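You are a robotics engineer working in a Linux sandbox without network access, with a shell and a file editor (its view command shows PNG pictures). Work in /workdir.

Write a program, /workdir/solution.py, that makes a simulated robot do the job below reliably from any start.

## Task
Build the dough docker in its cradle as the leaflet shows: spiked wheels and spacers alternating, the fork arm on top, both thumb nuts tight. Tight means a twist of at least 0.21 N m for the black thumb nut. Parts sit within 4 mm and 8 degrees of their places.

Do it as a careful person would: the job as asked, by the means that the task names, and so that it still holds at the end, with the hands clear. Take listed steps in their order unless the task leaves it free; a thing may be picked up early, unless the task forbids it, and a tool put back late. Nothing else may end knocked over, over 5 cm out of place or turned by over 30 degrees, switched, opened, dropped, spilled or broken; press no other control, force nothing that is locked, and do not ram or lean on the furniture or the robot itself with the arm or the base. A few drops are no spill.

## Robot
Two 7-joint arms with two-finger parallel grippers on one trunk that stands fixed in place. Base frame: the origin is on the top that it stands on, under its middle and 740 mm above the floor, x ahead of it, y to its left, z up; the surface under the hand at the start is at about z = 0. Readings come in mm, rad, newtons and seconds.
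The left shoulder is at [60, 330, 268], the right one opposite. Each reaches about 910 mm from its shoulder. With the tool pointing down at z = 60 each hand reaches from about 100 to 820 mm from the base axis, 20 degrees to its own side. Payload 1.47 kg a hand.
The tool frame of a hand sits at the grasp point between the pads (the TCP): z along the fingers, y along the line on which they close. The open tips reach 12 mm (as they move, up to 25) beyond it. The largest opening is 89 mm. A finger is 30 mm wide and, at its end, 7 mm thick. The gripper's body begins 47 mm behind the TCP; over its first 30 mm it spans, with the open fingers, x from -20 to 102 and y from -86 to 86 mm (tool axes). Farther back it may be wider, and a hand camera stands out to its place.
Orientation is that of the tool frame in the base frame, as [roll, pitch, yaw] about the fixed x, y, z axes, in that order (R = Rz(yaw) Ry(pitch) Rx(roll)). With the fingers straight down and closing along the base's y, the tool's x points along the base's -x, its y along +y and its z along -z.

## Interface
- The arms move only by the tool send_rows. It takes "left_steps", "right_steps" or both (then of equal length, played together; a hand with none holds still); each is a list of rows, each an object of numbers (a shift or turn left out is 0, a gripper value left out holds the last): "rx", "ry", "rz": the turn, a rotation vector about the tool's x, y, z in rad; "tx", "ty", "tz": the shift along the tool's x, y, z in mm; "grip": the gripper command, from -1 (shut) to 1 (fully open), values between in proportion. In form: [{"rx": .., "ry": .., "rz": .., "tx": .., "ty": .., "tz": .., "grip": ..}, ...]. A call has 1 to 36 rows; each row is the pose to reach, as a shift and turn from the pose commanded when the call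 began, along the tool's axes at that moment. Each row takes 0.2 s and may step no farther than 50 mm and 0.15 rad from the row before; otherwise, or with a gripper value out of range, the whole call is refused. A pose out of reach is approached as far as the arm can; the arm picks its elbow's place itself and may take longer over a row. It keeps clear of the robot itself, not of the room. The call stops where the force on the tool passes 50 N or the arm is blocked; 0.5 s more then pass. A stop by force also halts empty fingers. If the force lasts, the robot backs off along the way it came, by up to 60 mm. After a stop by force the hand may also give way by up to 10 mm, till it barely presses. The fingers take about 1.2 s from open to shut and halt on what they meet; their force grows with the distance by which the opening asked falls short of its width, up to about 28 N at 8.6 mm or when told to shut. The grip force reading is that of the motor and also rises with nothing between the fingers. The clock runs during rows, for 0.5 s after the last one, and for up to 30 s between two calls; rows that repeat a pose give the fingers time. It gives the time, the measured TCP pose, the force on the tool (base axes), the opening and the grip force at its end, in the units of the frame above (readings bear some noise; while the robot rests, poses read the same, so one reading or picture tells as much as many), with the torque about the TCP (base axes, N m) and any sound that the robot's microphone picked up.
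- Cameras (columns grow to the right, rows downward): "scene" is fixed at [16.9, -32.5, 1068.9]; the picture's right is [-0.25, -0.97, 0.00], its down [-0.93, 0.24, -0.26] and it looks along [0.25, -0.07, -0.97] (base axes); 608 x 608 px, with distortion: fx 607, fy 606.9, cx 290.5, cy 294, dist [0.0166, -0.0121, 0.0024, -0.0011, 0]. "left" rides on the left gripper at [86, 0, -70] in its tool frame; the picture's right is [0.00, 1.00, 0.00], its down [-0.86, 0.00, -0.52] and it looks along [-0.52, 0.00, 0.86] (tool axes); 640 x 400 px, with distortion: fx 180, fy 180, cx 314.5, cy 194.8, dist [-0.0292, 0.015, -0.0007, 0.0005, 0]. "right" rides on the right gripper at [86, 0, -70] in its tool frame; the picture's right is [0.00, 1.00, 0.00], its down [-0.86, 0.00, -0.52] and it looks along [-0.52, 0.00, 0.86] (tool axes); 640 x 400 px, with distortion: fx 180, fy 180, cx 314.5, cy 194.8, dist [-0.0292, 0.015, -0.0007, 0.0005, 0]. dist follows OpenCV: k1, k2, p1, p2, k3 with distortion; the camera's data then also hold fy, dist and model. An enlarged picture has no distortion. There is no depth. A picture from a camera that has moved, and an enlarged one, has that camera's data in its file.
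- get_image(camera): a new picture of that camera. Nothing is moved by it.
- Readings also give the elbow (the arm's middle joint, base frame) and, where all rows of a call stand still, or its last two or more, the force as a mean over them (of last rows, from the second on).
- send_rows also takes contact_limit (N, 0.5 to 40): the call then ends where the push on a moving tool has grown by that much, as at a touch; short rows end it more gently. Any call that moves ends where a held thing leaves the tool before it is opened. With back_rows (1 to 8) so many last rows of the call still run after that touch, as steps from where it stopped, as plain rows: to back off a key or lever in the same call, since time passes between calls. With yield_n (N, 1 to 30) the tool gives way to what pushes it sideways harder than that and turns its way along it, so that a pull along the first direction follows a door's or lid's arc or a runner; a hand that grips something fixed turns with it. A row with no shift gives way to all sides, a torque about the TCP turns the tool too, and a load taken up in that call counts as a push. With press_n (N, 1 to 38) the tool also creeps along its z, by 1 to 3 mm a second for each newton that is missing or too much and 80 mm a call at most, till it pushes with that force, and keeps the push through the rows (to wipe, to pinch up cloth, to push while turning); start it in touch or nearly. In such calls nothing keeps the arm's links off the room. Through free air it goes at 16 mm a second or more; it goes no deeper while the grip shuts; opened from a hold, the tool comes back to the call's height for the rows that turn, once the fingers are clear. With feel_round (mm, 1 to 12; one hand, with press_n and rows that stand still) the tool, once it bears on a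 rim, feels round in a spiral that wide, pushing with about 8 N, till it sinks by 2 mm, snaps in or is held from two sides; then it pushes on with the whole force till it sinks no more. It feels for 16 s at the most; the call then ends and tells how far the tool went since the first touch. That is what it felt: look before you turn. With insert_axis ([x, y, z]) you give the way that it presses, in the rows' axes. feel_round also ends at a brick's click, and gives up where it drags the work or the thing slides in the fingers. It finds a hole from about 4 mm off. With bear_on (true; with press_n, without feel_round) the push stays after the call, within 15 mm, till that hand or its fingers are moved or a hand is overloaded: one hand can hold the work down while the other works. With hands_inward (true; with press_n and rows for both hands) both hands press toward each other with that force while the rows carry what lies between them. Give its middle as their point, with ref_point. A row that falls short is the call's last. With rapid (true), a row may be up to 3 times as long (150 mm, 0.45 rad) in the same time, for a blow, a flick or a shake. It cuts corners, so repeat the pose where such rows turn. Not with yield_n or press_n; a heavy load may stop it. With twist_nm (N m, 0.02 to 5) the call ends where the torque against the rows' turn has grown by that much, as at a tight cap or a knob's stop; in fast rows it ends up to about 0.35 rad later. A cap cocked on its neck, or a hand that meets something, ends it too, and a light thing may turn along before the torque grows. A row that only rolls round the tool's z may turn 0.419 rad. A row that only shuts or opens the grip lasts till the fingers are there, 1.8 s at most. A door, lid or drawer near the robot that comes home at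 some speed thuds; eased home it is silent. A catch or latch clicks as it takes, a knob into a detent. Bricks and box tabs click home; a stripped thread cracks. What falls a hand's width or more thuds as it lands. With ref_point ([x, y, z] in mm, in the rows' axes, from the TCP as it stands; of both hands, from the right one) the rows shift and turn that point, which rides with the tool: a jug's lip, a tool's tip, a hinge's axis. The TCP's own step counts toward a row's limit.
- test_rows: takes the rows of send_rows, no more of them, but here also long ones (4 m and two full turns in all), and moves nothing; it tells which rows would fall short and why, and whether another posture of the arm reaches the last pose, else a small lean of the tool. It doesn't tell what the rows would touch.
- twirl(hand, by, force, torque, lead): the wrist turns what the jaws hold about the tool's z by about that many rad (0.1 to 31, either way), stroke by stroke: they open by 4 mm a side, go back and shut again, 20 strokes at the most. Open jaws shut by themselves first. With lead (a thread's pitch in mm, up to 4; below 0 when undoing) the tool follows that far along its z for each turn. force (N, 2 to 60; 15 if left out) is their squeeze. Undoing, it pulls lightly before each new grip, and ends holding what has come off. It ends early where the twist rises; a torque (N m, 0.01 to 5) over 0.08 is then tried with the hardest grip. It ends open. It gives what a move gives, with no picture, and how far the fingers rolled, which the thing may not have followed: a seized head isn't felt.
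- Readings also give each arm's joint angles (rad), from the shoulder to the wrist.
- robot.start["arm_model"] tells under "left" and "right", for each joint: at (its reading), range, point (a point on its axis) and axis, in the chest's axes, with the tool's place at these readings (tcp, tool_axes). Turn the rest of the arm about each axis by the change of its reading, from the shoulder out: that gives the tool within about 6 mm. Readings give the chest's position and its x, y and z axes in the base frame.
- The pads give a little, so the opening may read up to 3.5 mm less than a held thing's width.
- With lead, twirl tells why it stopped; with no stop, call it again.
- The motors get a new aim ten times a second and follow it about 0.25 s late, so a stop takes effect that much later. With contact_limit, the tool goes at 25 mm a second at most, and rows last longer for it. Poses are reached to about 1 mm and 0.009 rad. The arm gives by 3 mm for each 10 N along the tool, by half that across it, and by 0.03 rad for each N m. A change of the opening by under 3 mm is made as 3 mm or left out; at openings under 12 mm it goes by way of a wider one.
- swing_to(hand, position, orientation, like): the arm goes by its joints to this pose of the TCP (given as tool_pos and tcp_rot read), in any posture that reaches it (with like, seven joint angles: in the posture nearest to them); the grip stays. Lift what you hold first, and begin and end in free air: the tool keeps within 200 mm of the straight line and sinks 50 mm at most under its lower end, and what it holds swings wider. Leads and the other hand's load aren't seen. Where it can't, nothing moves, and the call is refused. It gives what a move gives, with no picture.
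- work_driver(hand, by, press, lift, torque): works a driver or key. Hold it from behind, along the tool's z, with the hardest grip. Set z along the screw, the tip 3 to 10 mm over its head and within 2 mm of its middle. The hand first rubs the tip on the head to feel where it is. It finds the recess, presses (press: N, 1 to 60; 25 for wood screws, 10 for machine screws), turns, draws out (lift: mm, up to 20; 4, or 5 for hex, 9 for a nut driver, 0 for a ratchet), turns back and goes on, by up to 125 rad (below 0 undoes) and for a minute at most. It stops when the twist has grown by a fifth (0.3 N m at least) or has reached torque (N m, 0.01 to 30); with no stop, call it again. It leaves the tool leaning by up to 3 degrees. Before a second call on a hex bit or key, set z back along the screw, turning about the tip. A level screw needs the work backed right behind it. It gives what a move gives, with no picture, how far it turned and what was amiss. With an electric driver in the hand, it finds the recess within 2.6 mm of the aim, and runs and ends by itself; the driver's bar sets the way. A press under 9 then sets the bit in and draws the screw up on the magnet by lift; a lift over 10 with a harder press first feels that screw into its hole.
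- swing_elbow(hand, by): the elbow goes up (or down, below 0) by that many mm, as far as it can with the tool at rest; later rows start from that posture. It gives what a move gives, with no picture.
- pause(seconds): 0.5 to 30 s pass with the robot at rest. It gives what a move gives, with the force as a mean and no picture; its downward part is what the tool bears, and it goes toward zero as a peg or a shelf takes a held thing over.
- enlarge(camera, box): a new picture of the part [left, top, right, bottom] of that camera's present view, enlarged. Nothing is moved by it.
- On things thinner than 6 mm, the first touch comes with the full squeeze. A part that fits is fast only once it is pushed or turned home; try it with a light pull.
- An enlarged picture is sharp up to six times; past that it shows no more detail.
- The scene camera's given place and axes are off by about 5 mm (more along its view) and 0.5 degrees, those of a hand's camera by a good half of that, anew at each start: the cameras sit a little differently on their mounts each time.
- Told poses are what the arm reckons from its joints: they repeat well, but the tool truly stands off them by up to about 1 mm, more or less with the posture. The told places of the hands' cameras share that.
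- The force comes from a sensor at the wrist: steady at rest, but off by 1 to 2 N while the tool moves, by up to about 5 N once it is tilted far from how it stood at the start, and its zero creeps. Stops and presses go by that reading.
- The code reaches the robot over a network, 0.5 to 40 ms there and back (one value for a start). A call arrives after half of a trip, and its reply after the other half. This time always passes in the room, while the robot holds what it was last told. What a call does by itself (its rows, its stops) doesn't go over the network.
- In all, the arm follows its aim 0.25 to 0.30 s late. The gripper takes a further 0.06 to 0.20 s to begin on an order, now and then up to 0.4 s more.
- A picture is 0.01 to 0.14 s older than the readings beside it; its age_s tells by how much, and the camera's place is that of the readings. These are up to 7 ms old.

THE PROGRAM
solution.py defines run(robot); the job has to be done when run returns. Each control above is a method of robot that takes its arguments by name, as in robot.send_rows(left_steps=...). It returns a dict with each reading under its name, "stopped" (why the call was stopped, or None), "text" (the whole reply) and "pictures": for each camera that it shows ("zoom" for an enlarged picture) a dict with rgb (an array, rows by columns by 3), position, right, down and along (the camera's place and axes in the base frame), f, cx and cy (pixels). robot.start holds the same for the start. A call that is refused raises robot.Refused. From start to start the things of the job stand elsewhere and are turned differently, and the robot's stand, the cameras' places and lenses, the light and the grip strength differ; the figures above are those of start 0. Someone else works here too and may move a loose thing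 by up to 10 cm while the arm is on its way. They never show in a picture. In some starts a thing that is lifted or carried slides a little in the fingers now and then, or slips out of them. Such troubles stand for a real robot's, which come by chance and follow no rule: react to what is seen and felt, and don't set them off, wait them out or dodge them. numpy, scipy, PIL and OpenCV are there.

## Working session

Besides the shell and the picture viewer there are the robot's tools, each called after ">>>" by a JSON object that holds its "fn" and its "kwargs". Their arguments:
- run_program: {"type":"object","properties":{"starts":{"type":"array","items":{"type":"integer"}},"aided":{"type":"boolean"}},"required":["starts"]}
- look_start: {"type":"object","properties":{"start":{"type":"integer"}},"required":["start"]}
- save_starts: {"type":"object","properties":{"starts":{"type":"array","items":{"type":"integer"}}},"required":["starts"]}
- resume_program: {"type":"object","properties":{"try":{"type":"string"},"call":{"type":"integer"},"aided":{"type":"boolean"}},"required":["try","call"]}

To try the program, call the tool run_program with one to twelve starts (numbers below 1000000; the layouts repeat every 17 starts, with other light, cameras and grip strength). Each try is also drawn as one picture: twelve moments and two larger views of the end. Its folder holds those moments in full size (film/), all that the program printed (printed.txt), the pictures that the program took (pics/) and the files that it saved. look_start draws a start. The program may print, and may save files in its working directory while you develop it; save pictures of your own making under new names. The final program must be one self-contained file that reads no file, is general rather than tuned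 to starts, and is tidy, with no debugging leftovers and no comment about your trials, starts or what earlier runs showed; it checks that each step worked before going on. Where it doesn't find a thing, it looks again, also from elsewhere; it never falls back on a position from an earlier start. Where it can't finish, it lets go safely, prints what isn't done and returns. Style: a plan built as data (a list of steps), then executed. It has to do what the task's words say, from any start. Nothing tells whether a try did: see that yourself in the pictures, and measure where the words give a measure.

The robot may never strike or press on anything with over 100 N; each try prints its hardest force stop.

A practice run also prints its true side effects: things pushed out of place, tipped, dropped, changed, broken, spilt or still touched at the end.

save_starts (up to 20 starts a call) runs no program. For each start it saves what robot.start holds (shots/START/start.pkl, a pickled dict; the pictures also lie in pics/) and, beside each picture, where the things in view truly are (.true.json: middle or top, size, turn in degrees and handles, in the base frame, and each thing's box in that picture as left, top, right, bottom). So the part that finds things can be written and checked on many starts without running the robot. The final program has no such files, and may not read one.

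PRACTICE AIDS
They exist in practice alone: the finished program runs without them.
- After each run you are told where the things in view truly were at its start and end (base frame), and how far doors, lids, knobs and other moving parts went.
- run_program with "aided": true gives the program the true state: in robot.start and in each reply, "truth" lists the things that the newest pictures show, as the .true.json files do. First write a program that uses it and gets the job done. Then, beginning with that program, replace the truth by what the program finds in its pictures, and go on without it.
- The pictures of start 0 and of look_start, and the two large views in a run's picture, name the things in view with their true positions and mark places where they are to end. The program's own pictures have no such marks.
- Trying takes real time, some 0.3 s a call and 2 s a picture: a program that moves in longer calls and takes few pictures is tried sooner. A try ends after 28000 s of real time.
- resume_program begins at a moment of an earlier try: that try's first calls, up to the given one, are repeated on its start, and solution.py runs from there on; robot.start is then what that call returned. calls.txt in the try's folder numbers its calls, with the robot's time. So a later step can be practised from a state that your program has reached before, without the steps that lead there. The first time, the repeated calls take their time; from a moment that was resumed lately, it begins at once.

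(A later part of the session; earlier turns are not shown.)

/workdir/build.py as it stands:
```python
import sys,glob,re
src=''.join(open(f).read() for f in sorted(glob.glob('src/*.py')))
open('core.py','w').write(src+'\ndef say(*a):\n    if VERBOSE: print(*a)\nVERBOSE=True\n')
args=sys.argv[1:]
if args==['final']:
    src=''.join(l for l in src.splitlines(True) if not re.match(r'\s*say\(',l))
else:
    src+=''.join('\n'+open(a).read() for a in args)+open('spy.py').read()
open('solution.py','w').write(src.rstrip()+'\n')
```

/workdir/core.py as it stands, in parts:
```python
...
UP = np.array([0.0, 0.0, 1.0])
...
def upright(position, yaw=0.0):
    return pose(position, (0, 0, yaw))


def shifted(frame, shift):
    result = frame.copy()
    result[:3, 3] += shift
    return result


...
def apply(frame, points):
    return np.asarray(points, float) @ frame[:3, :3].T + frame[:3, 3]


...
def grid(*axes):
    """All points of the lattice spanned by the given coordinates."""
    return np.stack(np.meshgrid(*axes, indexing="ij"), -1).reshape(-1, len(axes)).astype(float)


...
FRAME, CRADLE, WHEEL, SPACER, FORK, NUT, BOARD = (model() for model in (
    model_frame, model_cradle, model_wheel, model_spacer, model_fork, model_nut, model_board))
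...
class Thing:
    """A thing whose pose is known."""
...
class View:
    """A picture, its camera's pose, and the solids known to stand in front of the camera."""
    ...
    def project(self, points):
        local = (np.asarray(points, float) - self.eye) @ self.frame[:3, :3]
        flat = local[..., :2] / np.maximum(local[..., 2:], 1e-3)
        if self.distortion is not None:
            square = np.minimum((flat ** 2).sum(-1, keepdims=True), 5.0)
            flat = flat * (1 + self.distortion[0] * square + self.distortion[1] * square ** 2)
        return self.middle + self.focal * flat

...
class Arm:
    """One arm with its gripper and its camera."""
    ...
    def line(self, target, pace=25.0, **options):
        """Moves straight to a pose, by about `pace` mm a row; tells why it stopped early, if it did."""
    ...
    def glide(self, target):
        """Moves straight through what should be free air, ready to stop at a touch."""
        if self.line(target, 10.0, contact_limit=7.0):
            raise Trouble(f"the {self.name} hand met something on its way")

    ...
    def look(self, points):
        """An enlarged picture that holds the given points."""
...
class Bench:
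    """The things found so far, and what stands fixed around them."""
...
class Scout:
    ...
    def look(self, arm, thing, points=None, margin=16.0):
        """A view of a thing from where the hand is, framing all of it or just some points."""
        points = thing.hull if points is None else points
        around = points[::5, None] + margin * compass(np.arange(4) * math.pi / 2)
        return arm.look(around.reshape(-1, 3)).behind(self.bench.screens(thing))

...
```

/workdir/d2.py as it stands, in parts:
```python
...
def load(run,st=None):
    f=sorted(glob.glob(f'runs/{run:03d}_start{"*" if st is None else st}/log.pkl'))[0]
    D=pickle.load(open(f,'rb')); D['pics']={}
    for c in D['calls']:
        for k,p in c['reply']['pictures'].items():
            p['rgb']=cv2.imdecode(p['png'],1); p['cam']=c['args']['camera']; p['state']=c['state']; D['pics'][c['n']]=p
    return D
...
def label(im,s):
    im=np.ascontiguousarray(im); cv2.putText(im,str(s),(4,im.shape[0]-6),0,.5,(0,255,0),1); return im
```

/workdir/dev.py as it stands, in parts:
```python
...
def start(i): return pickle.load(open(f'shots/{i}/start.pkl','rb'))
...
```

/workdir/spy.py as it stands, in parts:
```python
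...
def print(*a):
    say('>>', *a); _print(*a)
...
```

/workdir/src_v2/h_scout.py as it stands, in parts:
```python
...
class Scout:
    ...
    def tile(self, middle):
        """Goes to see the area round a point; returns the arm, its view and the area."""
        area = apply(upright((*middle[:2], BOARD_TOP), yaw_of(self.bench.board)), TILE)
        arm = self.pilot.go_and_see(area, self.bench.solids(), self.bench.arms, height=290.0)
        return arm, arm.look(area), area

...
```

View /workdir/runs/036_start118/film.png

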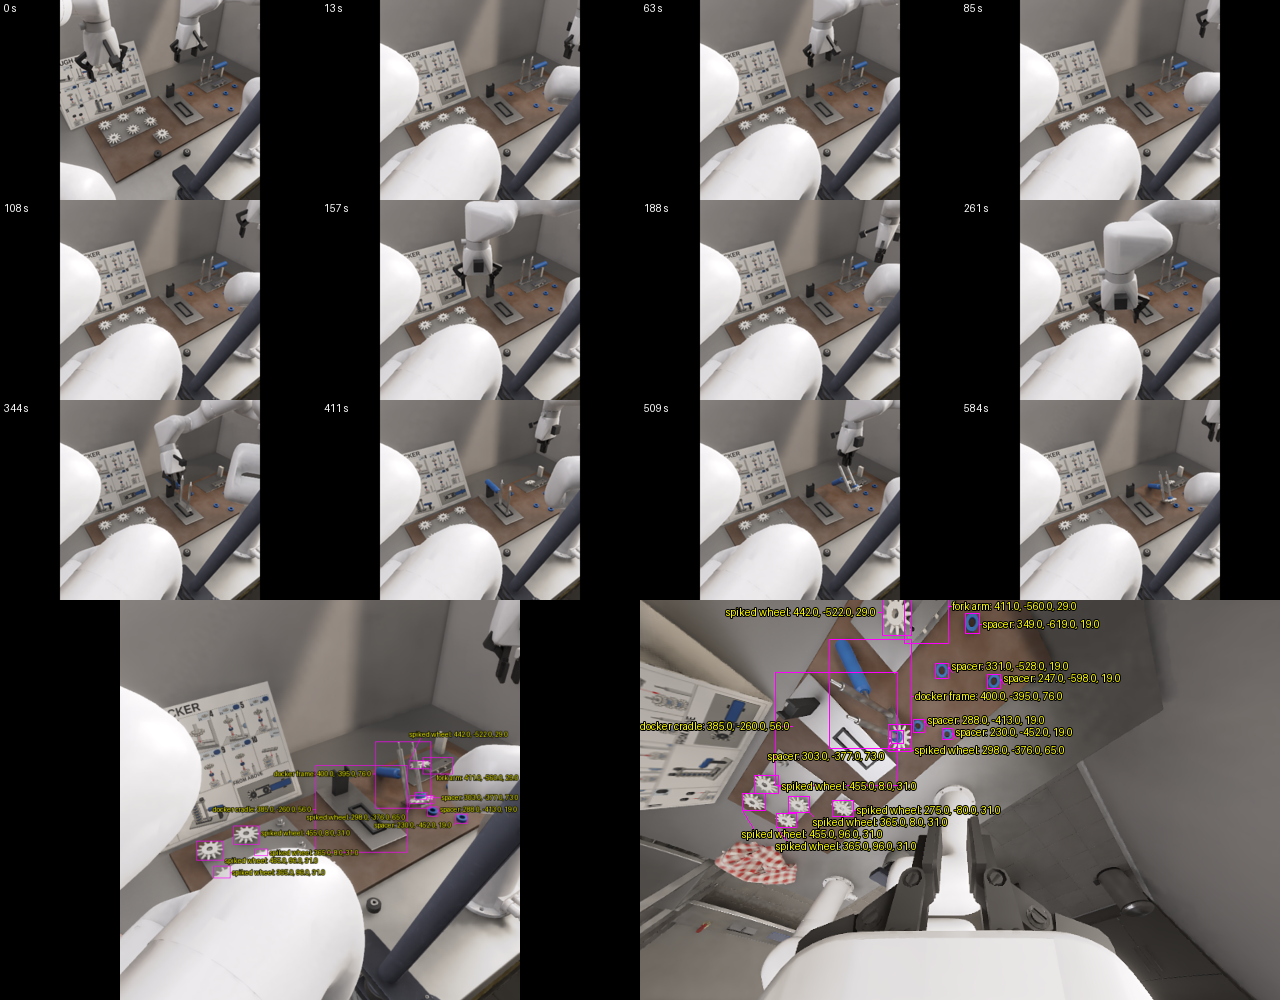

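```bash
cd /workdir && n=$(grep -n -m1 "^#213 " runs/036_start118/trace.txt | cut -d: -f1); sed -n "$n,\$p" runs/036_start118/trace.txt | grep -v -E "enlarge|test_rows" | sed 's/head pan.*//; s/contact_limit/cl/' | cut -c1-250 | head -36; grep -h -B1 "slipped" runs/0{19,2?,30,31,32,33,36}_*/trace.txt | grep "^#" | sed 's/head pan.*stopped/stopped/; s/contact_limit/cl/; s/ M \[[^]]*\]//; s/the commanded pose.*//' | cut -c1-220
```

```text
#213 485s send_ r {'cl': 7.0} [320.0, -255.3, 219.4] F [0.0, -0.5, -0.2] M [0.08, -0.02, 0.0] w 24.9 27.9
follow frame 0.86 [ 404.39 -260.46   22.76] by [-0.06  0.02  0.08] [ 0.02  0.02 -0.01]
held 0.91 [ 0.36  0.37 21.79] by [0.36 0.63 0.1 ] [ 0.11 -0.17  0.  ]
#215 487s send_ r {'cl': 7.0} [319.3, -254.6, 212.5] F [0.4, -0.5, -0.2] M [0.08, 0.04, -0.01] w 24.9 27.7
#217 492s send_ r {'cl': 4.0} [320.0, -255.2, 172.8] F [-0.5, 0.0, 0.6] M [0.04, -0.09, -0.01] w 11.9 27.5 heard: thud stopped in row 21 (right hand): the held thing left the tool; the commanded pose is now the measured one
>> Trouble with the spacer 1 on the axle: the spacer slipped in the fingers.
#218 493s send_ r {'cl': 7.0} [319.9, -254.7, 196.8] F [-0.1, 0.2, -3.4] M [0.09, 0.1, 0.04] w 11.9 27.6
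#219 494s send_ r  [319.0, -254.6, 253.0] F [0.2, -0.4, -4.4] M [0.19, 0.13, -0.01] w 11.9 28.3
LAY [ 353.98 -369.67   19.54] tilt 0
#220 496s swing r  [353.9, -369.6, 253.1] F [-0.2, 0.0, -4.0] M [0.1, 0.0, -0.01] w 11.6 27.9
#221 500s send_ r {'cl': 7.0} [353.8, -369.4, 187.1] F [-0.8, -0.1, -2.6] M [0.04, -0.07, -0.02] w 11.6 27.4 stopped in row 8 (right hand): the force on the tool changed by as much as was asked; the commanded pose now lies on the row's line, as far a
>> Trouble with the spacer 1 on the axle: the right hand met something on its way.
#222 501s send_ r {'cl': 7.0} [353.0, -369.7, 211.7] F [-0.2, -0.1, -4.4] M [0.09, 0.02, -0.01] w 11.6 27.8
#223 502s send_ r  [353.1, -369.8, 252.7] F [0.2, -0.2, -4.5] M [0.1, 0.04, -0.01] w 11.6 27.6
LAY [ 353.98 -369.67   19.54] tilt 0
#224 503s swing r  [353.0, -369.6, 253.1] F [-0.1, 0.0, -4.6] M [0.08, 0.02, -0.01] w 11.6 27.4
#225 507s send_ r {'cl': 7.0} [353.7, -369.5, 187.6] F [-0.6, 0.0, -2.0] M [0.02, 0.0, -0.03] w 11.6 27.5 stopped in row 8 (right hand): the force on the tool changed by as much as was asked; the commanded pose now lies on the row's line, as far alon
>> Trouble with the spacer 1 on the axle: the right hand met something on its way.
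#226 508s send_ r {'cl': 7.0} [352.8, -369.2, 212.7] F [-0.2, -0.3, -4.3] M [0.12, 0.02, -0.01] w 11.6 28.3
#227 509s send_ r  [352.8, -369.5, 253.2] F [0.3, -0.6, -4.4] M [0.15, 0.06, -0.01] w 11.6 28.4
LAY [ 353.98 -369.67   19.54] tilt 0
#228 510s swing r  [353.1, -369.5, 253.0] F [-0.1, -0.4, -4.2] M [0.14, 0.01, -0.01] w 11.6 28.1
#229 514s send_ r {'cl': 7.0} [353.2, -369.4, 192.8] F [-0.1, -0.5, -2.5] M [0.11, -0.01, -0.02] w 11.6 27.7 stopped in row 7 (right hand): the force on the tool changed by as much as was asked; the commanded pose now lies on the row's line, as far a
>> Trouble with the spacer 1 on the axle: the right hand met something on its way.
#230 516s send_ r {'cl': 7.0} [353.6, -369.8, 218.3] F [0.1, -0.5, -4.4] M [0.13, 0.04, -0.02] w 11.6 27.4
#231 516s send_ r  [353.4, -369.7, 253.2] F [0.1, -0.3, -4.3] M [0.11, 0.02, -0.02] w 11.6 27.9
LAY [ 353.98 -369.67   19.54] tilt 0
#232 518s swing r  [353.3, -369.7, 253.5] F [-0.1, -0.4, -4.1] M [0.11, 0.01, -0.01] w 11.6 27.5
#233 521s send_ r {'cl': 7.0} [353.5, -369.6, 193.2] F [-0.5, -0.2, -1.7] M [0.11, 0.02, 0.0] w 11.6 28.0 stopped in row 7 (right hand): the force on the tool changed by as much as was asked; the commanded pose now lies on the row's line, as far alon
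>> Trouble with the spacer 1 on the axle: the right hand met something on its way.
#234 522s send_ r {'cl': 7.0} [353.0, -369.6, 218.0] F [0.2, -0.9, -4.2] M [0.18, 0.05, -0.01] w 11.6 27.7
#235 524s send_ r  [353.0, -369.6, 253.3] F [0.2, -0.3, -4.3] M [0.11, 0.02, -0.02] w 11.6 28.0
LAY [ 353.98 -369.67   19.54] tilt 0
#236 525s swing r  [353.2, -369.4, 253.0] F [-0.2, -0.2, -4.2] M [0.08, 0.0, -0.02] w 11.6 27.9
#237 528s send_ r {'cl': 7.0} [353.3, -369.1, 193.6] F [-0.8, -0.3, -1.5] M [0.07, -0.04, -0.03] w 11.6 27.9 stopped in row 7 (right hand): the force on the tool changed by as much as was asked; the commanded pose now lies on the row's line, as far a
>> Trouble with the spacer 1 on the axle: the right hand met something on its way.
#564 1228s swing r  [223.0, 65.1, 259.3] F [-0.1, 1.2, 0.0] w 0.0 20.4 heard: thud stopped (right hand): the held thing left the tool; 
#129 346s send_ r  [320.8, -139.6, 258.1] F [-0.3, 0.3, 0.4] w 0.0 8.8 heard: thud stopped in row 4 (right hand): the held thing left the tool; 
#260 585s swing r  [327.4, -524.9, 265.4] F [0.6, 2.6, 0.0] w 0.0 23.0 heard: thud stopped (right hand): the held thing left the tool; 
#517 1085s send_ r  [243.0, 153.5, 166.1] F [0.3, 0.0, -0.1] w 0.0 14.7 stopped in row 5 (right hand): the held thing left the tool; 
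#543 1121s swing r  [413.3, -103.0, 268.3] F [4.7, -7.0, 0.1] w 0.0 20.8 heard: thud stopped (right hand): the held thing left the tool; 
#670 1585s swing l  [237.7, -53.3, 266.5] F [-0.1, -0.2, 1.5] w 0.0 21.2 heard: thud stopped (left hand): the held thing left the tool; 
#155 380s send_ r  [319.9, -254.0, 249.6] F [-0.2, -0.4, -0.4] w 38.3 1.3 heard: thud stopped in row 4 (right hand): the held thing left the tool; 
#156 382s swing r  [354.9, -369.8, 251.9] F [-0.3, -0.7, -0.1] w 0.0 19.1
#217 492s send_ r {'cl': 4.0} [320.0, -255.2, 172.8] F [-0.5, 0.0, 0.6] w 11.9 27.5 heard: thud stopped in row 21 (right hand): the held thing left the tool; grep: runs/033_*/trace.txt: No such file or directory
```

```bash
cd /workdir && python3 - <<'E'
import pickle
D=pickle.load(open('runs/036_start118/log.pkl','rb'))
print({c['reply'].get('stopped') for c in D['calls']})
E
n=$(grep -n -m1 "^PICK.*frame" runs/036_start108/trace.txt | cut -d: -f1); sed -n "$n,\$p" runs/036_start108/trace.txt | grep -E "^(PICK|held|height|follow|>>|CHECK|LAY)" | cut -c1-150 | head -75
```

```text
{None, "stopped in row 11 (right hand): the force on the tool changed by as much as was asked; the commanded pose now lies on the row's line, as far along as the tool got", "stopped in row 2 (right hand): the force on the tool changed by as much as was asked; the commanded pose now lies on the row's line, as far along as the tool got", "stopped in row 8 (right hand): the force on the tool changed by as much as was asked; the commanded pose now lies on the row's line, as far along as the tool got", 'stopped in row 4 (right hand): the held thing left the tool; the commanded pose is now the measured one', "stopped in row 7 (right hand): the force on the tool changed by as much as was asked; the commanded pose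 now lies on the row's line, as far along as the tool got", 'stopped in row 21 (right hand): the held thing left the tool; the commanded pose is now the measured one'}
PICK right frame [ 419.41 -566.19   18.  ] heading -90 tilt 33 [-36.05   0.    81.44] 27.0
follow frame 0.8 [ 419.09 -565.22   17.99] by [-0.31  0.97 -0.01] [-0.4   0.03  0.14]
follow frame 0.79 [ 419.02 -565.33   17.88] by [-0.07 -0.11 -0.11] [-0.1  -0.04  0.01]
follow cradle 0.91 [ 342.96 -322.76   22.41] by [-2.08 -1.55  0.  ] [ 0.12  0.05 -0.22]
follow cradle 0.87 [ 343.34 -322.6    22.19] by [ 0.38  0.16 -0.23] [-0.24 -0.46  0.13]
held 0.86 [-36.03   0.35  81.74] by [-0.27  0.95  0.12] [-0.62 -0.25  0.08]
follow cradle 0.8 [ 343.37 -322.15   21.88] by [ 0.04  0.45 -0.31] [-0.02 -0.05 -0.31]
held 0.84 [-35.68   0.76  82.25] by [0.35 0.41 0.51] [-0.05  0.18 -0.25]
height 7.58 of 0.0 0.0 (-0.4, 0) at [-0.08 -0.48]
height 4.18 of 0.0 0.0 (-0.4, 0) at [-0.08 -0.26]
height 4.31 of 0.0 0.0 (0.5, 0) at [ 0.73 -0.26]
height 4.07 of 0.0 0.0 (-1.3, 0) at [-0.79 -0.31]
follow cradle 0.83 [ 343.14 -322.24   21.79] by [-0.24 -0.09 -0.09] [ 0.03  0.04 -0.  ]
held 0.86 [-32.36   1.32  84.21] by [3.32 0.56 1.96] [-0.19  2.77 -0.09]
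height 7.99 of 0.0 0.0 (0, 0) at [0.4 0.2]
height 6.9 of 0.0 0.0 (-0.4, 0.8) at [-0.08  0.48]
height 7.1 of 0.0 0.0 (-0.4, -0.8) at [ 0.06 -1.24]
height 3.8 of 0.0 0.0 (1.3, 0) at [ 1.49 -0.05]
height 3.47 of 0.0 0.0 (-2.1, 0) at [-1.59 -0.36]
follow cradle 0.87 [ 343.15 -322.65   21.52] by [ 0.02 -0.41 -0.27] [0.15 0.14 0.12]
held 0.87 [-28.58   1.11  85.16] by [ 3.78 -0.21  0.95] [-0.12  2.93  0.01]
height 6.4 of 0.0 0.0 (-0.4, 0) at [-0.2   0.11]
height 8.42 of 0.0 0.0 (0.7, 0.9) at [1.08 0.81]
height 8.61 of 0.0 0.0 (-1.3, -0.9) at [-0.8  -1.36]
height 4.75 of 0.0 0.0 (0.7, -0.9) at [ 1.6  -0.68]
height 4.54 of 0.0 0.0 (-1.3, 0.9) at [-0.35  0.27]
height 4.72 of 0.0 0.0 (2.2, 0) at [1.8  0.13]
height 4.5 of 0.0 0.0 (-3.0, 0) at [-1.89 -0.15]
height 5.77 of 0.0 0.0 (0, 1.7) at [0.15 0.77]
height 8.37 of 0.0 0.0 (0, -1.7) at [-0.15 -1.81]
>> Trouble with the frame in the cradle: the frame does not go onto its place.
follow cradle 0.92 [ 343.26 -322.02   21.57] by [0.11 0.63 0.05] [ 0.09  0.36 -0.04]
follow cradle 0.91 [ 343.14 -322.14   21.36] by [-0.13 -0.12 -0.21] [ 0.11  0.19 -0.03]
held 0.73 [-26.11   0.47  85.63] by [ 2.47 -0.64  0.47] [0.27 2.42 0.09]
follow cradle 0.91 [ 343.26 -322.06   21.3 ] by [ 0.13  0.08 -0.05] [ 0.2   0.12 -0.06]
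held 0.73 [-25.68   0.69  83.29] by [ 0.43  0.21 -2.34] [ 0.05 -0.49 -0.14]
height 8.67 of 0.0 0.0 (-0.4, 0) at [-0.74 -0.24]
height 8.29 of 0.0 0.0 (-0.4, 0) at [ 0.09 -0.19]
height 8.38 of 0.0 0.0 (0.5, 0) at [0.87 0.02]
height 8.19 of 0.0 0.0 (-1.3, 0) at [-0.54 -0.55]
follow cradle 0.91 [ 343.28 -322.02   21.16] by [ 0.02  0.05 -0.14] [ 0.02 -0.15 -0.  ]
held 0.76 [-24.5    0.51  87.19] by [ 1.18 -0.17  3.9 ] [0.08 1.92 0.22]
height 7.3 of 0.0 0.0 (0, 0) at [ 0.59 -0.68]
height 9.14 of 0.0 0.0 (-0.4, 0.8) at [-0.87  0.91]
height 6.02 of 0.0 0.0 (-0.4, -0.8) at [-0.05 -0.61]
height 5.9 of 0.0 0.0 (1.3, 0) at [ 1.72 -0.03]
height 5.1 of 0.0 0.0 (-2.1, 0) at [-0.86 -0.22]
follow cradle 0.91 [ 343.22 -322.14   21.15] by [-0.07 -0.12 -0.01] [-0.01  0.11 -0.02]
held 0.73 [-22.19   0.23  86.53] by [ 2.31 -0.29 -0.66] [0.03 1.42 0.12]
height 7.44 of 0.0 0.0 (-0.4, 0) at [-0.42  0.03]
height 10.34 of 0.0 0.0 (0.7, 0.9) at [1.3 1.1]
height 9.96 of 0.0 0.0 (-1.3, -0.9) at [-0.53 -1.  ]
height 10.13 of 0.0 0.0 (0.7, -0.9) at [ 0.9  -1.09]
height 6.52 of 0.0 0.0 (-1.3, 0.9) at [-0.42  0.54]
height 6.59 of 0.0 0.0 (2.2, 0) at [ 2.32 -0.49]
height 6.49 of 0.0 0.0 (-3.0, 0) at [-1.9 -0.4]
height 6.56 of 0.0 0.0 (0, 1.7) at [0.48 0.78]
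height 9.52 of 0.0 0.0 (0, -1.7) at [-0.15 -0.84]
>> Trouble with the frame in the cradle: the frame does not go onto its place.
follow cradle 0.91 [ 343.5  -322.25   21.3 ] by [ 0.29 -0.11  0.15] [-0.32  0.08  0.12]
follow cradle 0.87 [ 343.01 -322.22   21.24] by [-0.49  0.03 -0.06] [ 0.17  0.07 -0.09]
held 0.65 [-20.85   0.21  87.24] by [ 1.34 -0.01  0.71] [-0.49  4.21  0.02]
follow cradle 0.86 [ 343.21 -321.67   21.49] by [0.2  0.55 0.25] [-0.01 -0.36 -0.07]
held 0.69 [-20.83   0.6   87.07] by [ 0.02  0.38 -0.17] [ 0.13 -0.48 -0.09]
height 11.59 of 0.0 0.0 (-0.4, 0) at [-0.34  0.04]
height 8.61 of 0.0 0.0 (-0.4, 0) at [-0.04 -0.37]
height 8.65 of 0.0 0.0 (0.5, 0) at [1.03 0.13]
height 6.32 of 0.0 0.0 (-1.3, 0) at [-0.51 -0.13]
follow cradle 0.89 [ 343.25 -321.82   21.69] by [ 0.04 -0.15  0.2 ] [-0.11 -0.06  0.04]
held 0.72 [-15.35   0.64  84.85] by [ 5.48  0.04 -2.22] [ 0.62  1.72 -0.19]
height 10.06 of 0.0 0.0 (0, 0) at [ 0.61 -0.49]
height 8.66 of 0.0 0.0 (-0.4, 0.8) at [0.3  0.42]
height 9.09 of 0.0 0.0 (-0.4, -0.8) at [ 0.01 -0.55]
height 8.83 of 0.0 0.0 (1.3, 0) at [ 1.43 -0.1 ]
height 8.63 of 0.0 0.0 (-2.1, 0) at [-1.94 -0.19]
```

```bash
cd /workdir && grep -B9 -A22 "frame is no longer" runs/036_start112/trace.txt | sed 's/head pan.*//; s/contact_limit/cl/; s/ M \[[^]]*\]//' | cut -c1-170
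```

```text
#469 990s send_ r {'cl': 7.0} [310.1, -462.2, 66.1] F [-0.6, 0.3, -0.8] w 23.9 27.9
#470 993s send_ r  [309.6, -461.1, 253.0] F [-0.7, 0.4, -0.5] w 23.9 28.1
#471 996s swing r  [437.6, -247.6, 253.1] F [-0.9, 0.3, -0.5] w 23.9 27.4
#472 enlarge right 
follow frame 0.87 [ 336.66 -113.08   23.26] by [-1.48 -1.6  -0.13] [ 0.26  0.12 -0.01]
#473 997s send_ r  [396.2, -174.0, 252.8] F [-0.5, 0.2, -0.4] w 23.9 27.6
#474 999s send_ r {'cl': 7.0} [395.0, -173.8, 219.6] F [-0.4, 0.5, -0.5] w 23.9 27.7
#475 enlarge right 
follow frame 0.35 [ 336.8  -113.21   23.27] by [ 0.15 -0.14  0.01] [0.03 0.03 0.03]
>> Trouble with the spacer 6 on the axle: the frame is no longer where it was.
#476 1001s send_ r {'cl': 7.0} [394.5, -173.9, 245.5] F [-0.4, 0.3, -0.7] w 23.9 27.8
#477 1002s send_ r  [394.9, -173.8, 252.8] F [-0.7, 0.3, -0.7] w 23.9 27.6
#478 1004s swing r  [223.8, -468.5, 389.2] F [-0.8, 0.2, 0.1] w 23.9 27.3
#479 1007s swing l  [343.4, -76.3, 290.1] F [0.0, -0.3, -0.4] w 88.9 0.2
#480 enlarge left 
hints frame True [(np.float64(0.23), [338.0, -110.0, 23.0])]
#481 1010s swing l  [327.0, -164.1, 255.0] F [-0.2, -0.7, -1.0] w 88.9 0.2
#482 enlarge left 
#483 1012s swing l  [273.5, -83.3, 255.1] F [0.0, -0.7, -0.9] w 88.9 0.0
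#484 enlarge left 
EXAMINE frame 0.79 [ 337.97 -110.85   23.5 ] yaw 132.3 tilt 0.0
#485 1026s swing l  [224.3, 468.0, 389.1] F [0.6, -0.1, -0.9] w 88.9 0.0
#486 1029s swing r  [436.5, -247.0, 252.4] F [-0.9, -0.2, -0.5] w 23.9 28.2
#487 enlarge right 
follow frame 0.86 [ 337.15 -112.1    23.44] by [-0.82 -1.25 -0.06] [0.14 0.04 0.44]
#488 1030s send_ r  [394.6, -172.8, 252.9] F [-0.8, 0.2, -0.4] w 23.9 27.7
#489 1032s send_ r {'cl': 7.0} [395.7, -173.7, 220.3] F [-0.3, 0.4, -0.6] w 23.9 27.4
#490 enlarge right 
follow frame 0.79 [ 336.8  -112.09   23.03] by [-0.34  0.01 -0.41] [ 0.22 -0.11  0.14]
held 0.87 [-1.14  0.37 22.84] by [-0.72  0.61  0.54] [ 0.24 -0.36  0.  ]
#491 1034s send_ r {'cl': 7.0} [395.1, -172.9, 213.4] F [-0.6, 0.4, -0.5] w 23.9 28.2
#492 1040s send_ r {'cl': 4.0} [395.5, -172.4, 165.3] F [-0.8, 0.1, 0.2] w 23.9 27.5 stopped in row 26 (right hand): the force on the tool changed by as much as was asked
```

```bash
cd /workdir && n=$(grep -n -m1 "^PICK.*frame" runs/036_start108/trace.txt | cut -d: -f1); sed -n "$n,\$p" runs/036_start108/trace.txt | sed 's/head pan.*//; s/contact_limit/cl/; s/stopped in.*/STOP/' | cut -c1-150 | sed -n '14,42p'; grep -E "CALIB|LEVEL" runs/036_start108/trace.txt | cut -c1-200;  sed -n "$n,\$p" runs/036_start108/trace.txt | grep -E "^(held|height|>>|CHECK)" | sed -n '52,70p' | cut -c1-120; grep -h -A1 -E "^held" runs/03[26]_*/trace.txt | head -0; for f in runs/03[26]_*/trace.txt; do awk '/^PICK.*frame/{p=1} /^CHECK frame/{p=0} p&&/^height/{printf "%s ",$2} END{print FILENAME}' $f | cut -c1-150; done
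```

```text
#157 352s send_ r  [420.8, -580.5, 257.5] F [0.1, 0.0, -5.0] M [0.01, 0.01, 0.01] w 26.9 28.2
#158 359s swing r  [333.6, -172.5, 257.9] F [-0.4, 0.1, -4.0] M [0.09, -0.07, 0.05] w 26.9 27.7
#159 enlarge right 
follow cradle 0.91 [ 342.96 -322.76   22.41] by [-2.08 -1.55  0.  ] [ 0.12  0.05 -0.22]
#160 361s send_ r  [360.6, -253.8, 257.6] F [0.0, -0.1, -4.0] M [0.09, -0.01, 0.03] w 26.9 28.2
#161 enlarge right 
follow cradle 0.87 [ 343.34 -322.6    22.19] by [ 0.38  0.16 -0.23] [-0.24 -0.46  0.13]
held 0.86 [-36.03   0.35  81.74] by [-0.27  0.95  0.12] [-0.62 -0.25  0.08]
#162 367s send_ r {'cl': 7.0} [358.6, -255.8, 134.1] F [-0.1, 0.0, -4.2] M [0.07, -0.01, 0.03] w 26.9 27.6
#163 enlarge right 
follow cradle 0.8 [ 343.37 -322.15   21.88] by [ 0.04  0.45 -0.31] [-0.02 -0.05 -0.31]
held 0.84 [-35.68   0.76  82.25] by [0.35 0.41 0.51] [-0.05  0.18 -0.25]
#164 368s send_ r {'cl': 7.0} [359.5, -254.1, 126.9] F [-0.3, 0.1, -4.4] M [0.06, -0.04, 0.04] w 26.9 27.8
#165 370s send_ r {'cl': 4.0} [359.7, -253.9, 118.3] F [-0.5, -0.3, -4.2] M [0.12, -0.06, 0.04] w 26.9 27.7 STOP
height 7.58 of 0.0 0.0 (-0.4, 0) at [-0.08 -0.48]
#166 371s send_ r {'cl': 7.0} [359.3, -254.4, 121.5] F [-0.2, -0.3, -4.4] M [0.1, -0.02, 0.01] w 26.9 27.9
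#167 372s send_ r {'cl': 4.0} [359.0, -253.7, 114.9] F [-0.4, -0.3, -4.4] M [0.11, -0.05, 0.03] w 26.9 27.6 STOP
height 4.18 of 0.0 0.0 (-0.4, 0) at [-0.08 -0.26]
#168 373s send_ r {'cl': 7.0} [359.0, -255.0, 119.9] F [-0.2, -0.2, -4.7] M [0.06, -0.03, 0.02] w 26.9 27.5
#169 375s send_ r {'cl': 4.0} [359.2, -255.2, 115.1] F [-0.1, -0.2, -3.8] M [-0.01, -0.02, 0.03] w 26.9 28.0 STOP
height 4.31 of 0.0 0.0 (0.5, 0) at [ 0.73 -0.26]
#170 376s send_ r {'cl': 7.0} [359.3, -253.5, 117.9] F [-0.4, -0.2, -4.3] M [0.11, -0.04, 0.03] w 26.9 27.7
#171 377s send_ r {'cl': 4.0} [359.6, -253.6, 114.9] F [-0.1, -0.5, -4.0] M [0.06, -0.02, 0.04] w 26.9 28.1 STOP
height 4.07 of 0.0 0.0 (-1.3, 0) at [-0.79 -0.31]
#172 378s send_ r {'cl': 7.0} [359.1, -254.7, 133.9] F [-0.3, -0.4, -4.4] M [0.12, -0.03, 0.01] w 26.9 27.9
#173 enlarge right 
follow cradle 0.83 [ 343.14 -322.24   21.79] by [-0.24 -0.09 -0.09] [ 0.03  0.04 -0.  ]
held 0.86 [-32.36   1.32  84.21] by [3.32 0.56 1.96] [-0.19  2.77 -0.09]
#174 385s send_ r {'cl': 7.0} [358.8, -255.2, 128.2] F [-0.2, -0.2, -4.3] M [0.08, -0.02, 0.02] w 26.9 27.9
CALIBRATE right [0.91, 0.85] [ 343.45 -321.75   23.01] tilt 0.11 [-2.48  0.77  3.78] [ 0.12 -0.    0.01]
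CALIBRATE left [0.9, 0.83] [ 345.04 -321.21   23.  ] tilt 0.06 [2.08 1.33 2.92] [ 0.26  0.2  -0.11]
LEVEL 0.5898533580208642 [-0.    0.17  1.68  0.99  0.81  1.97  0.59 -0.68  0.09  0.54  0.17  0.91  0.26  0.86 -0.69  0.87  1.05  1.68]
height 6.32 of 0.0 0.0 (-1.3, 0) at [-0.51 -0.13]
held 0.72 [-15.35   0.64  84.85] by [ 5.48  0.04 -2.22] [ 0.62  1.72 -0.19]
height 10.06 of 0.0 0.0 (0, 0) at [ 0.61 -0.49]
height 8.66 of 0.0 0.0 (-0.4, 0.8) at [0.3  0.42]
height 9.09 of 0.0 0.0 (-0.4, -0.8) at [ 0.01 -0.55]
height 8.83 of 0.0 0.0 (1.3, 0) at [ 1.43 -0.1 ]
height 8.63 of 0.0 0.0 (-2.1, 0) at [-1.94 -0.19]
held 0.81 [-12.67   0.22  90.01] by [ 2.69 -0.42  5.16] [0.06 2.27 0.34]
height 0.7 of 0.0 0.0 (-0.4, 0) at [-0.33 -0.07]
CHECK frame in the cradle 0.78 [-0.13 -0.01  0.05] [ 0.07  0.18 -0.11]
held 0.81 [-0.68  0.5  16.8 ] by [-0.03  0.59  0.15] [ 0.24 -0.14  0.01]
height 81.51 of 81.8 0.0 (-0.4, 0) at [-0.23  0.04]
CHECK spiked wheel 1 on the axle 0.74 [-0.55 -0.12  0.03] [0.03 0.08 0.24]
held 0.88 [-0.01  0.86 19.39] by [-0.31  1.06 -2.75] [-0.56 -0.47 -0.07]
height 69.44 of 69.7 0.0 (-0.4, 0) at [-0.12  0.18]
CHECK spacer 1 on the axle 0.95 [-0.1   0.32  0.  ] [-0.05 -0.    0.  ]
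held 0.81 [ 0.65  0.48 16.34] by [ 0.46  0.62 -0.25] [ 0.54 -0.17 -0.1 ]
height 63.08 of 63.3 0.0 (-0.4, 0) at [-0.32 -0.28]
CHECK spiked wheel 2 on the axle 0.71 [ 0.01 -0.03 -0.  ] [ 0.01 -0.02  1.34]
3.95 3.91 4.24 3.95 1.23 runs/032_start51/trace.txt
7.73 0.35 runs/032_start52/trace.txt
0.81 runs/032_start54/trace.txt
-0.03 runs/032_start55/trace.txt
runs/032_start56/trace.txt
0.69 runs/032_start57/trace.txt
0.59 runs/032_start59/trace.txt
-0.32 runs/032_start62/trace.txt
-0.31 runs/032_start63/trace.txt
1.13 runs/032_start64/trace.txt
runs/032_start65/trace.txt
-0.19 runs/032_start67/trace.txt
1.51 runs/036_start102/trace.txt
0.16 runs/036_start103/trace.txt
1.55 runs/036_start104/trace.txt
0.61 runs/036_start105/trace.txt
7.58 4.18 4.31 4.07 7.99 6.9 7.1 3.8 3.47 6.4 8.42 8.61 4.75 4.54 4.72 4.5 5.77 8.37 8.67 8.29 8.38 8.19 7.3 9.14 6.02 5.9 5.1 7.44 10.34 9.96 10.13 6
0.37 runs/036_start109/trace.txt
9.55 1.67 runs/036_start111/trace.txt
1.37 runs/036_start112/trace.txt
0.04 runs/036_start113/trace.txt
-0.24 runs/036_start116/trace.txt
-0.37 runs/036_start117/trace.txt
-0.02 runs/036_start118/trace.txt
```

```bash
cd /workdir && cat e8.py; sed -n 163,172p runs/036_start108/calls.txt; cat cap.log; pgrep -fa cap.py
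```

```text
def run(robot):
    readings = dict(robot.start)
    bench = Bench(robot.start, [Arm(robot, readings, name) for name in ("right", "left")])
    pilot = Pilot(bench); scout = Scout(robot, bench, pilot); fitter = Fitter(bench, pilot, scout)
    bench.board = upright((303.94, -170.93, 14)); pilot.choose_parking(); scout.surveyed = True
    for arm, (p, r) in zip(bench.arms, (((2.41, -0.43, -0.2), (0.14, -0.09, 0)), ((-0.47, -0.53, 1.63), (-0.21, 0.15, 0.1)))):
        arm.mend = inverse(arm.mount) @ pose((0, 0, 0.55)) @ arm.mount @ pose(p, np.radians(r))
    cradle = upright((300.6, -226.5, 22.5), math.radians(36.5))
    bench.things.append(Thing(FRAME, cradle @ SEAT)); bench.built.append(Thing(CRADLE, inverse(SEAT)))
    plan = make_plan()
    for step in plan[1:12]: bench.built.append(Thing(step.shape, step.seat))
    bench.add(Thing(WHEEL, upright((404.95, 195.3, 31)))); bench.add(Thing(FORK, upright((360.5, -460.5, 29), math.pi / 2)))
    bench.add(Thing(NUT, upright((214.7, 106.6, 23)))); bench.add(Thing(NUT, upright((170.7, 240.8, 23))))
    bench.holders += [s.at(upright((419.5, -465.75, 18), -math.pi / 2)) for s in FRAME.holder]
    scout.note(SPACER, *scout.examine(SPACER, pose(EXP)))
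    global ATTEMPTS; ATTEMPTS = 2
    fitter.accomplish(plan[12])
    fitter.withdraw()
EXP = (137, -402, 12)
163 366.9 s enlarge
164 368.1 s send_rows
165 370.0 s send_rows
166 370.8 s send_rows
167 372.4 s send_rows
168 373.2 s send_rows
169 374.7 s send_rows
170 375.5 s send_rows
171 376.8 s send_rows
172 378.1 s send_rows
12 1813 [('find', 1725), ('find', 1742), ('find', 1775), ('find', 1793), ('find', 1795), ('find', 1813)]
14 1404 [('find', 1316), ('find', 1334), ('find', 1366), ('find', 1384), ('find', 1386), ('find', 1404)]
```

```bash
cd /workdir && cat > e11.py <<'E'

def run(robot):
    readings = dict(robot.start)
    bench = Bench(robot.start, [Arm(robot, readings, name) for name in ("right", "left")])
    r, l = bench.arms
    cradle = Thing(CRADLE, upright((343.4, -322.2, 22.5), math.radians(77.3)))
    r.look(cradle.hull)
    r.look(apply(cradle.frame, grid((-60, 60), (-30, 30), (0, 30))))
    px = View(robot.start['pictures']['scene']).project(apply(cradle.frame, grid((-70, 170), (-40, 40), (0, 100))))
    robot.enlarge(camera='scene', box=[int(v) for v in (*px.min(0), *px.max(0))])
    robot.pause(seconds=1)
    for k in range(4):
        r.line(shifted(r.aim, -1.2 * UP), 1.0)
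        robot.pause(seconds=1)
    r.look(apply(cradle.frame, grid((-60, 60), (-30, 30), (0, 30))))
    robot.enlarge(camera='scene', box=[int(v) for v in (*px.min(0), *px.max(0))])
E
python3 build.py e11.py
```

```text
(no output)
```

>>> {"fn": "resume_program", "kwargs": {"try": "036_start108", "call": 167, "aided": true}}

```text
start 108: the program ran to its end; ended at 384 s after 17 calls; force stops 0; side effects: docker frame is still touched; picture: runs/037_start108/film.png
truly, at the start (base frame, mm): docker cradle middle [352.0, -287.0, 56.0], turned 77.0 degrees; docker frame middle [420.0, -565.0, 95.0], turned -90.0 degrees; spiked wheel middle [405.0, -80.0, 31.0], turned -90.0 degrees; spacer middle [464.0, -414.0, 19.0], turned -42.0 degrees; spiked wheel middle [405.0, 8.0, 31.0], turned -90.0 degrees; spacer middle [291.0, -642.0, 19.0], turned 127.0 degrees; spiked wheel middle [405.0, 96.0, 31.0], turned -90.0 degrees; spacer middle [279.0, -536.0, 19.0], turned -77.0 degrees; spiked wheel middle [315.0, -80.0, 31.0], turned -90.0 degrees; spacer middle [164.0, -495.0, 19.0], turned -153.0 degrees; spiked wheel middle [315.0, 8.0, 31.0], turned -90.0 degrees; spacer middle [192.0, -424.0, 19.0], turned 158.0 degrees; spiked wheel middle [315.0, 96.0, 31.0], turned -90.0 degrees; spacer middle [257.0, -490.0, 19.0], turned 118.0 degrees; spiked wheel middle [225.0, -80.0, 31.0], turned -90.0 degrees; fork arm middle [361.0, -560.0, 29.0], turned -90.0 degrees
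truly, at the end (base frame, mm): docker cradle middle [352.0, -287.0, 56.0], turned 77.0 degrees; docker frame middle [356.0, -268.0, 104.0], turned 77.0 degrees; spiked wheel middle [405.0, -80.0, 31.0], turned -90.0 degrees; spacer middle [464.0, -414.0, 19.0], turned -42.0 degrees; spiked wheel middle [405.0, 8.0, 31.0], turned -90.0 degrees; spacer middle [291.0, -642.0, 19.0], turned 127.0 degrees; spiked wheel middle [405.0, 96.0, 31.0], turned -90.0 degrees; spacer middle [279.0, -536.0, 19.0], turned -77.0 degrees; spiked wheel middle [315.0, -80.0, 31.0], turned -90.0 degrees; spacer middle [164.0, -495.0, 19.0], turned -153.0 degrees; spiked wheel middle [315.0, 8.0, 31.0], turned -90.0 degrees; spacer middle [192.0, -424.0, 19.0], turned 158.0 degrees; spiked wheel middle [315.0, 96.0, 31.0], turned -90.0 degrees; spacer middle [257.0, -490.0, 19.0], turned 118.0 degrees; spiked wheel middle [225.0, -80.0, 31.0], turned -90.0 degrees; fork arm middle [361.0, -560.0, 29.0], turned -90.0 degrees
```

```bash
cd /workdir && cut -c1-130 runs/037_start108/trace.txt | grep -v enlarge; python3 - <<'E'
from dims import *
D=load(37,108)
for c in D['calls']:
    for t in c['reply'].get('truth',[]):
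        if t['name'] in('docker frame','docker cradle') and c['n'] in (1,2,5,17): print(c['n'],{k:v for k,v in t.items() if k not in('box','handles')})
ims=[]
for n in (4,5,6,16,17):
    im=(255*(D['pics'][n]['rgb']/255.)**.7).astype(np.uint8); s=min(630/im.shape[1],450/im.shape[0])
    ims.append(label(cv2.resize(im,None,fx=s,fy=s,interpolation=cv2.INTER_AREA),n))
tile(ims,'t44.png',3)
E
```

```text
#7 374s pause r {'seconds': 1} [359.1, -254.2, 115.9] F [-0.2, -0.1, -4.4] M [0.08, -0.03, 0.02] w 26.9 27.9
#8 375s send_ r  [359.6, -254.4, 114.8] F [-0.5, -0.4, -3.1] M [0.0, -0.01, 0.0] w 26.9 27.8
#9 377s pause r {'seconds': 1} [359.6, -254.4, 114.8] F [-0.5, -0.4, -3.1] M [-0.01, 0.0, 0.0] w 26.9 27.5
#10 378s send_ r  [359.6, -254.1, 114.4] F [-0.6, 0.7, -1.4] M [-0.18, 0.02, -0.02] w 26.9 28.0
#11 379s pause r {'seconds': 1} [359.6, -254.2, 114.4] F [-0.3, 0.9, -1.3] M [-0.15, 0.01, 0.0] w 26.9 28.0
#12 380s send_ r  [359.7, -254.2, 114.3] F [-1.1, 0.2, 2.5] M [-0.16, 0.01, 0.0] w 26.9 27.9
#13 382s pause r {'seconds': 1} [359.7, -254.2, 114.3] F [-1.0, -0.1, 2.5] M [-0.15, 0.0, 0.01] w 26.9 27.7
#14 383s send_ r  [359.8, -254.2, 114.3] F [-2.1, -0.6, 5.4] M [-0.17, 0.04, 0.02] w 26.9 27.4
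#15 384s pause r {'seconds': 1} [359.8, -254.1, 114.3] F [-2.1, -0.7, 5.5] M [-0.14, 0.03, 0.02] w 26.9 27.9
5 {'name': 'docker cradle', 'centre': [352.0, -287.0, 56.0], 'size': [250.0, 100.0, 83.0], 'yaw': 77.0, 'tilt': 0, 'foot_top_z': [14.0, 97.0]}
5 {'name': 'docker frame', 'centre': [356.0, -268.0, 105.0], 'size': [200.0, 27.0, 155.0], 'yaw': 77.0, 'tilt': 3, 'foot_top_z': [23.0, 186.0]}
17 {'name': 'docker cradle', 'centre': [352.0, -287.0, 56.0], 'size': [250.0, 100.0, 83.0], 'yaw': 77.0, 'tilt': 0, 'foot_top_z': [14.0, 97.0]}
17 {'name': 'docker frame', 'centre': [356.0, -268.0, 104.0], 'size': [200.0, 27.0, 155.0], 'yaw': 77.0, 'tilt': 3, 'foot_top_z': [22.0, 186.0]}
```

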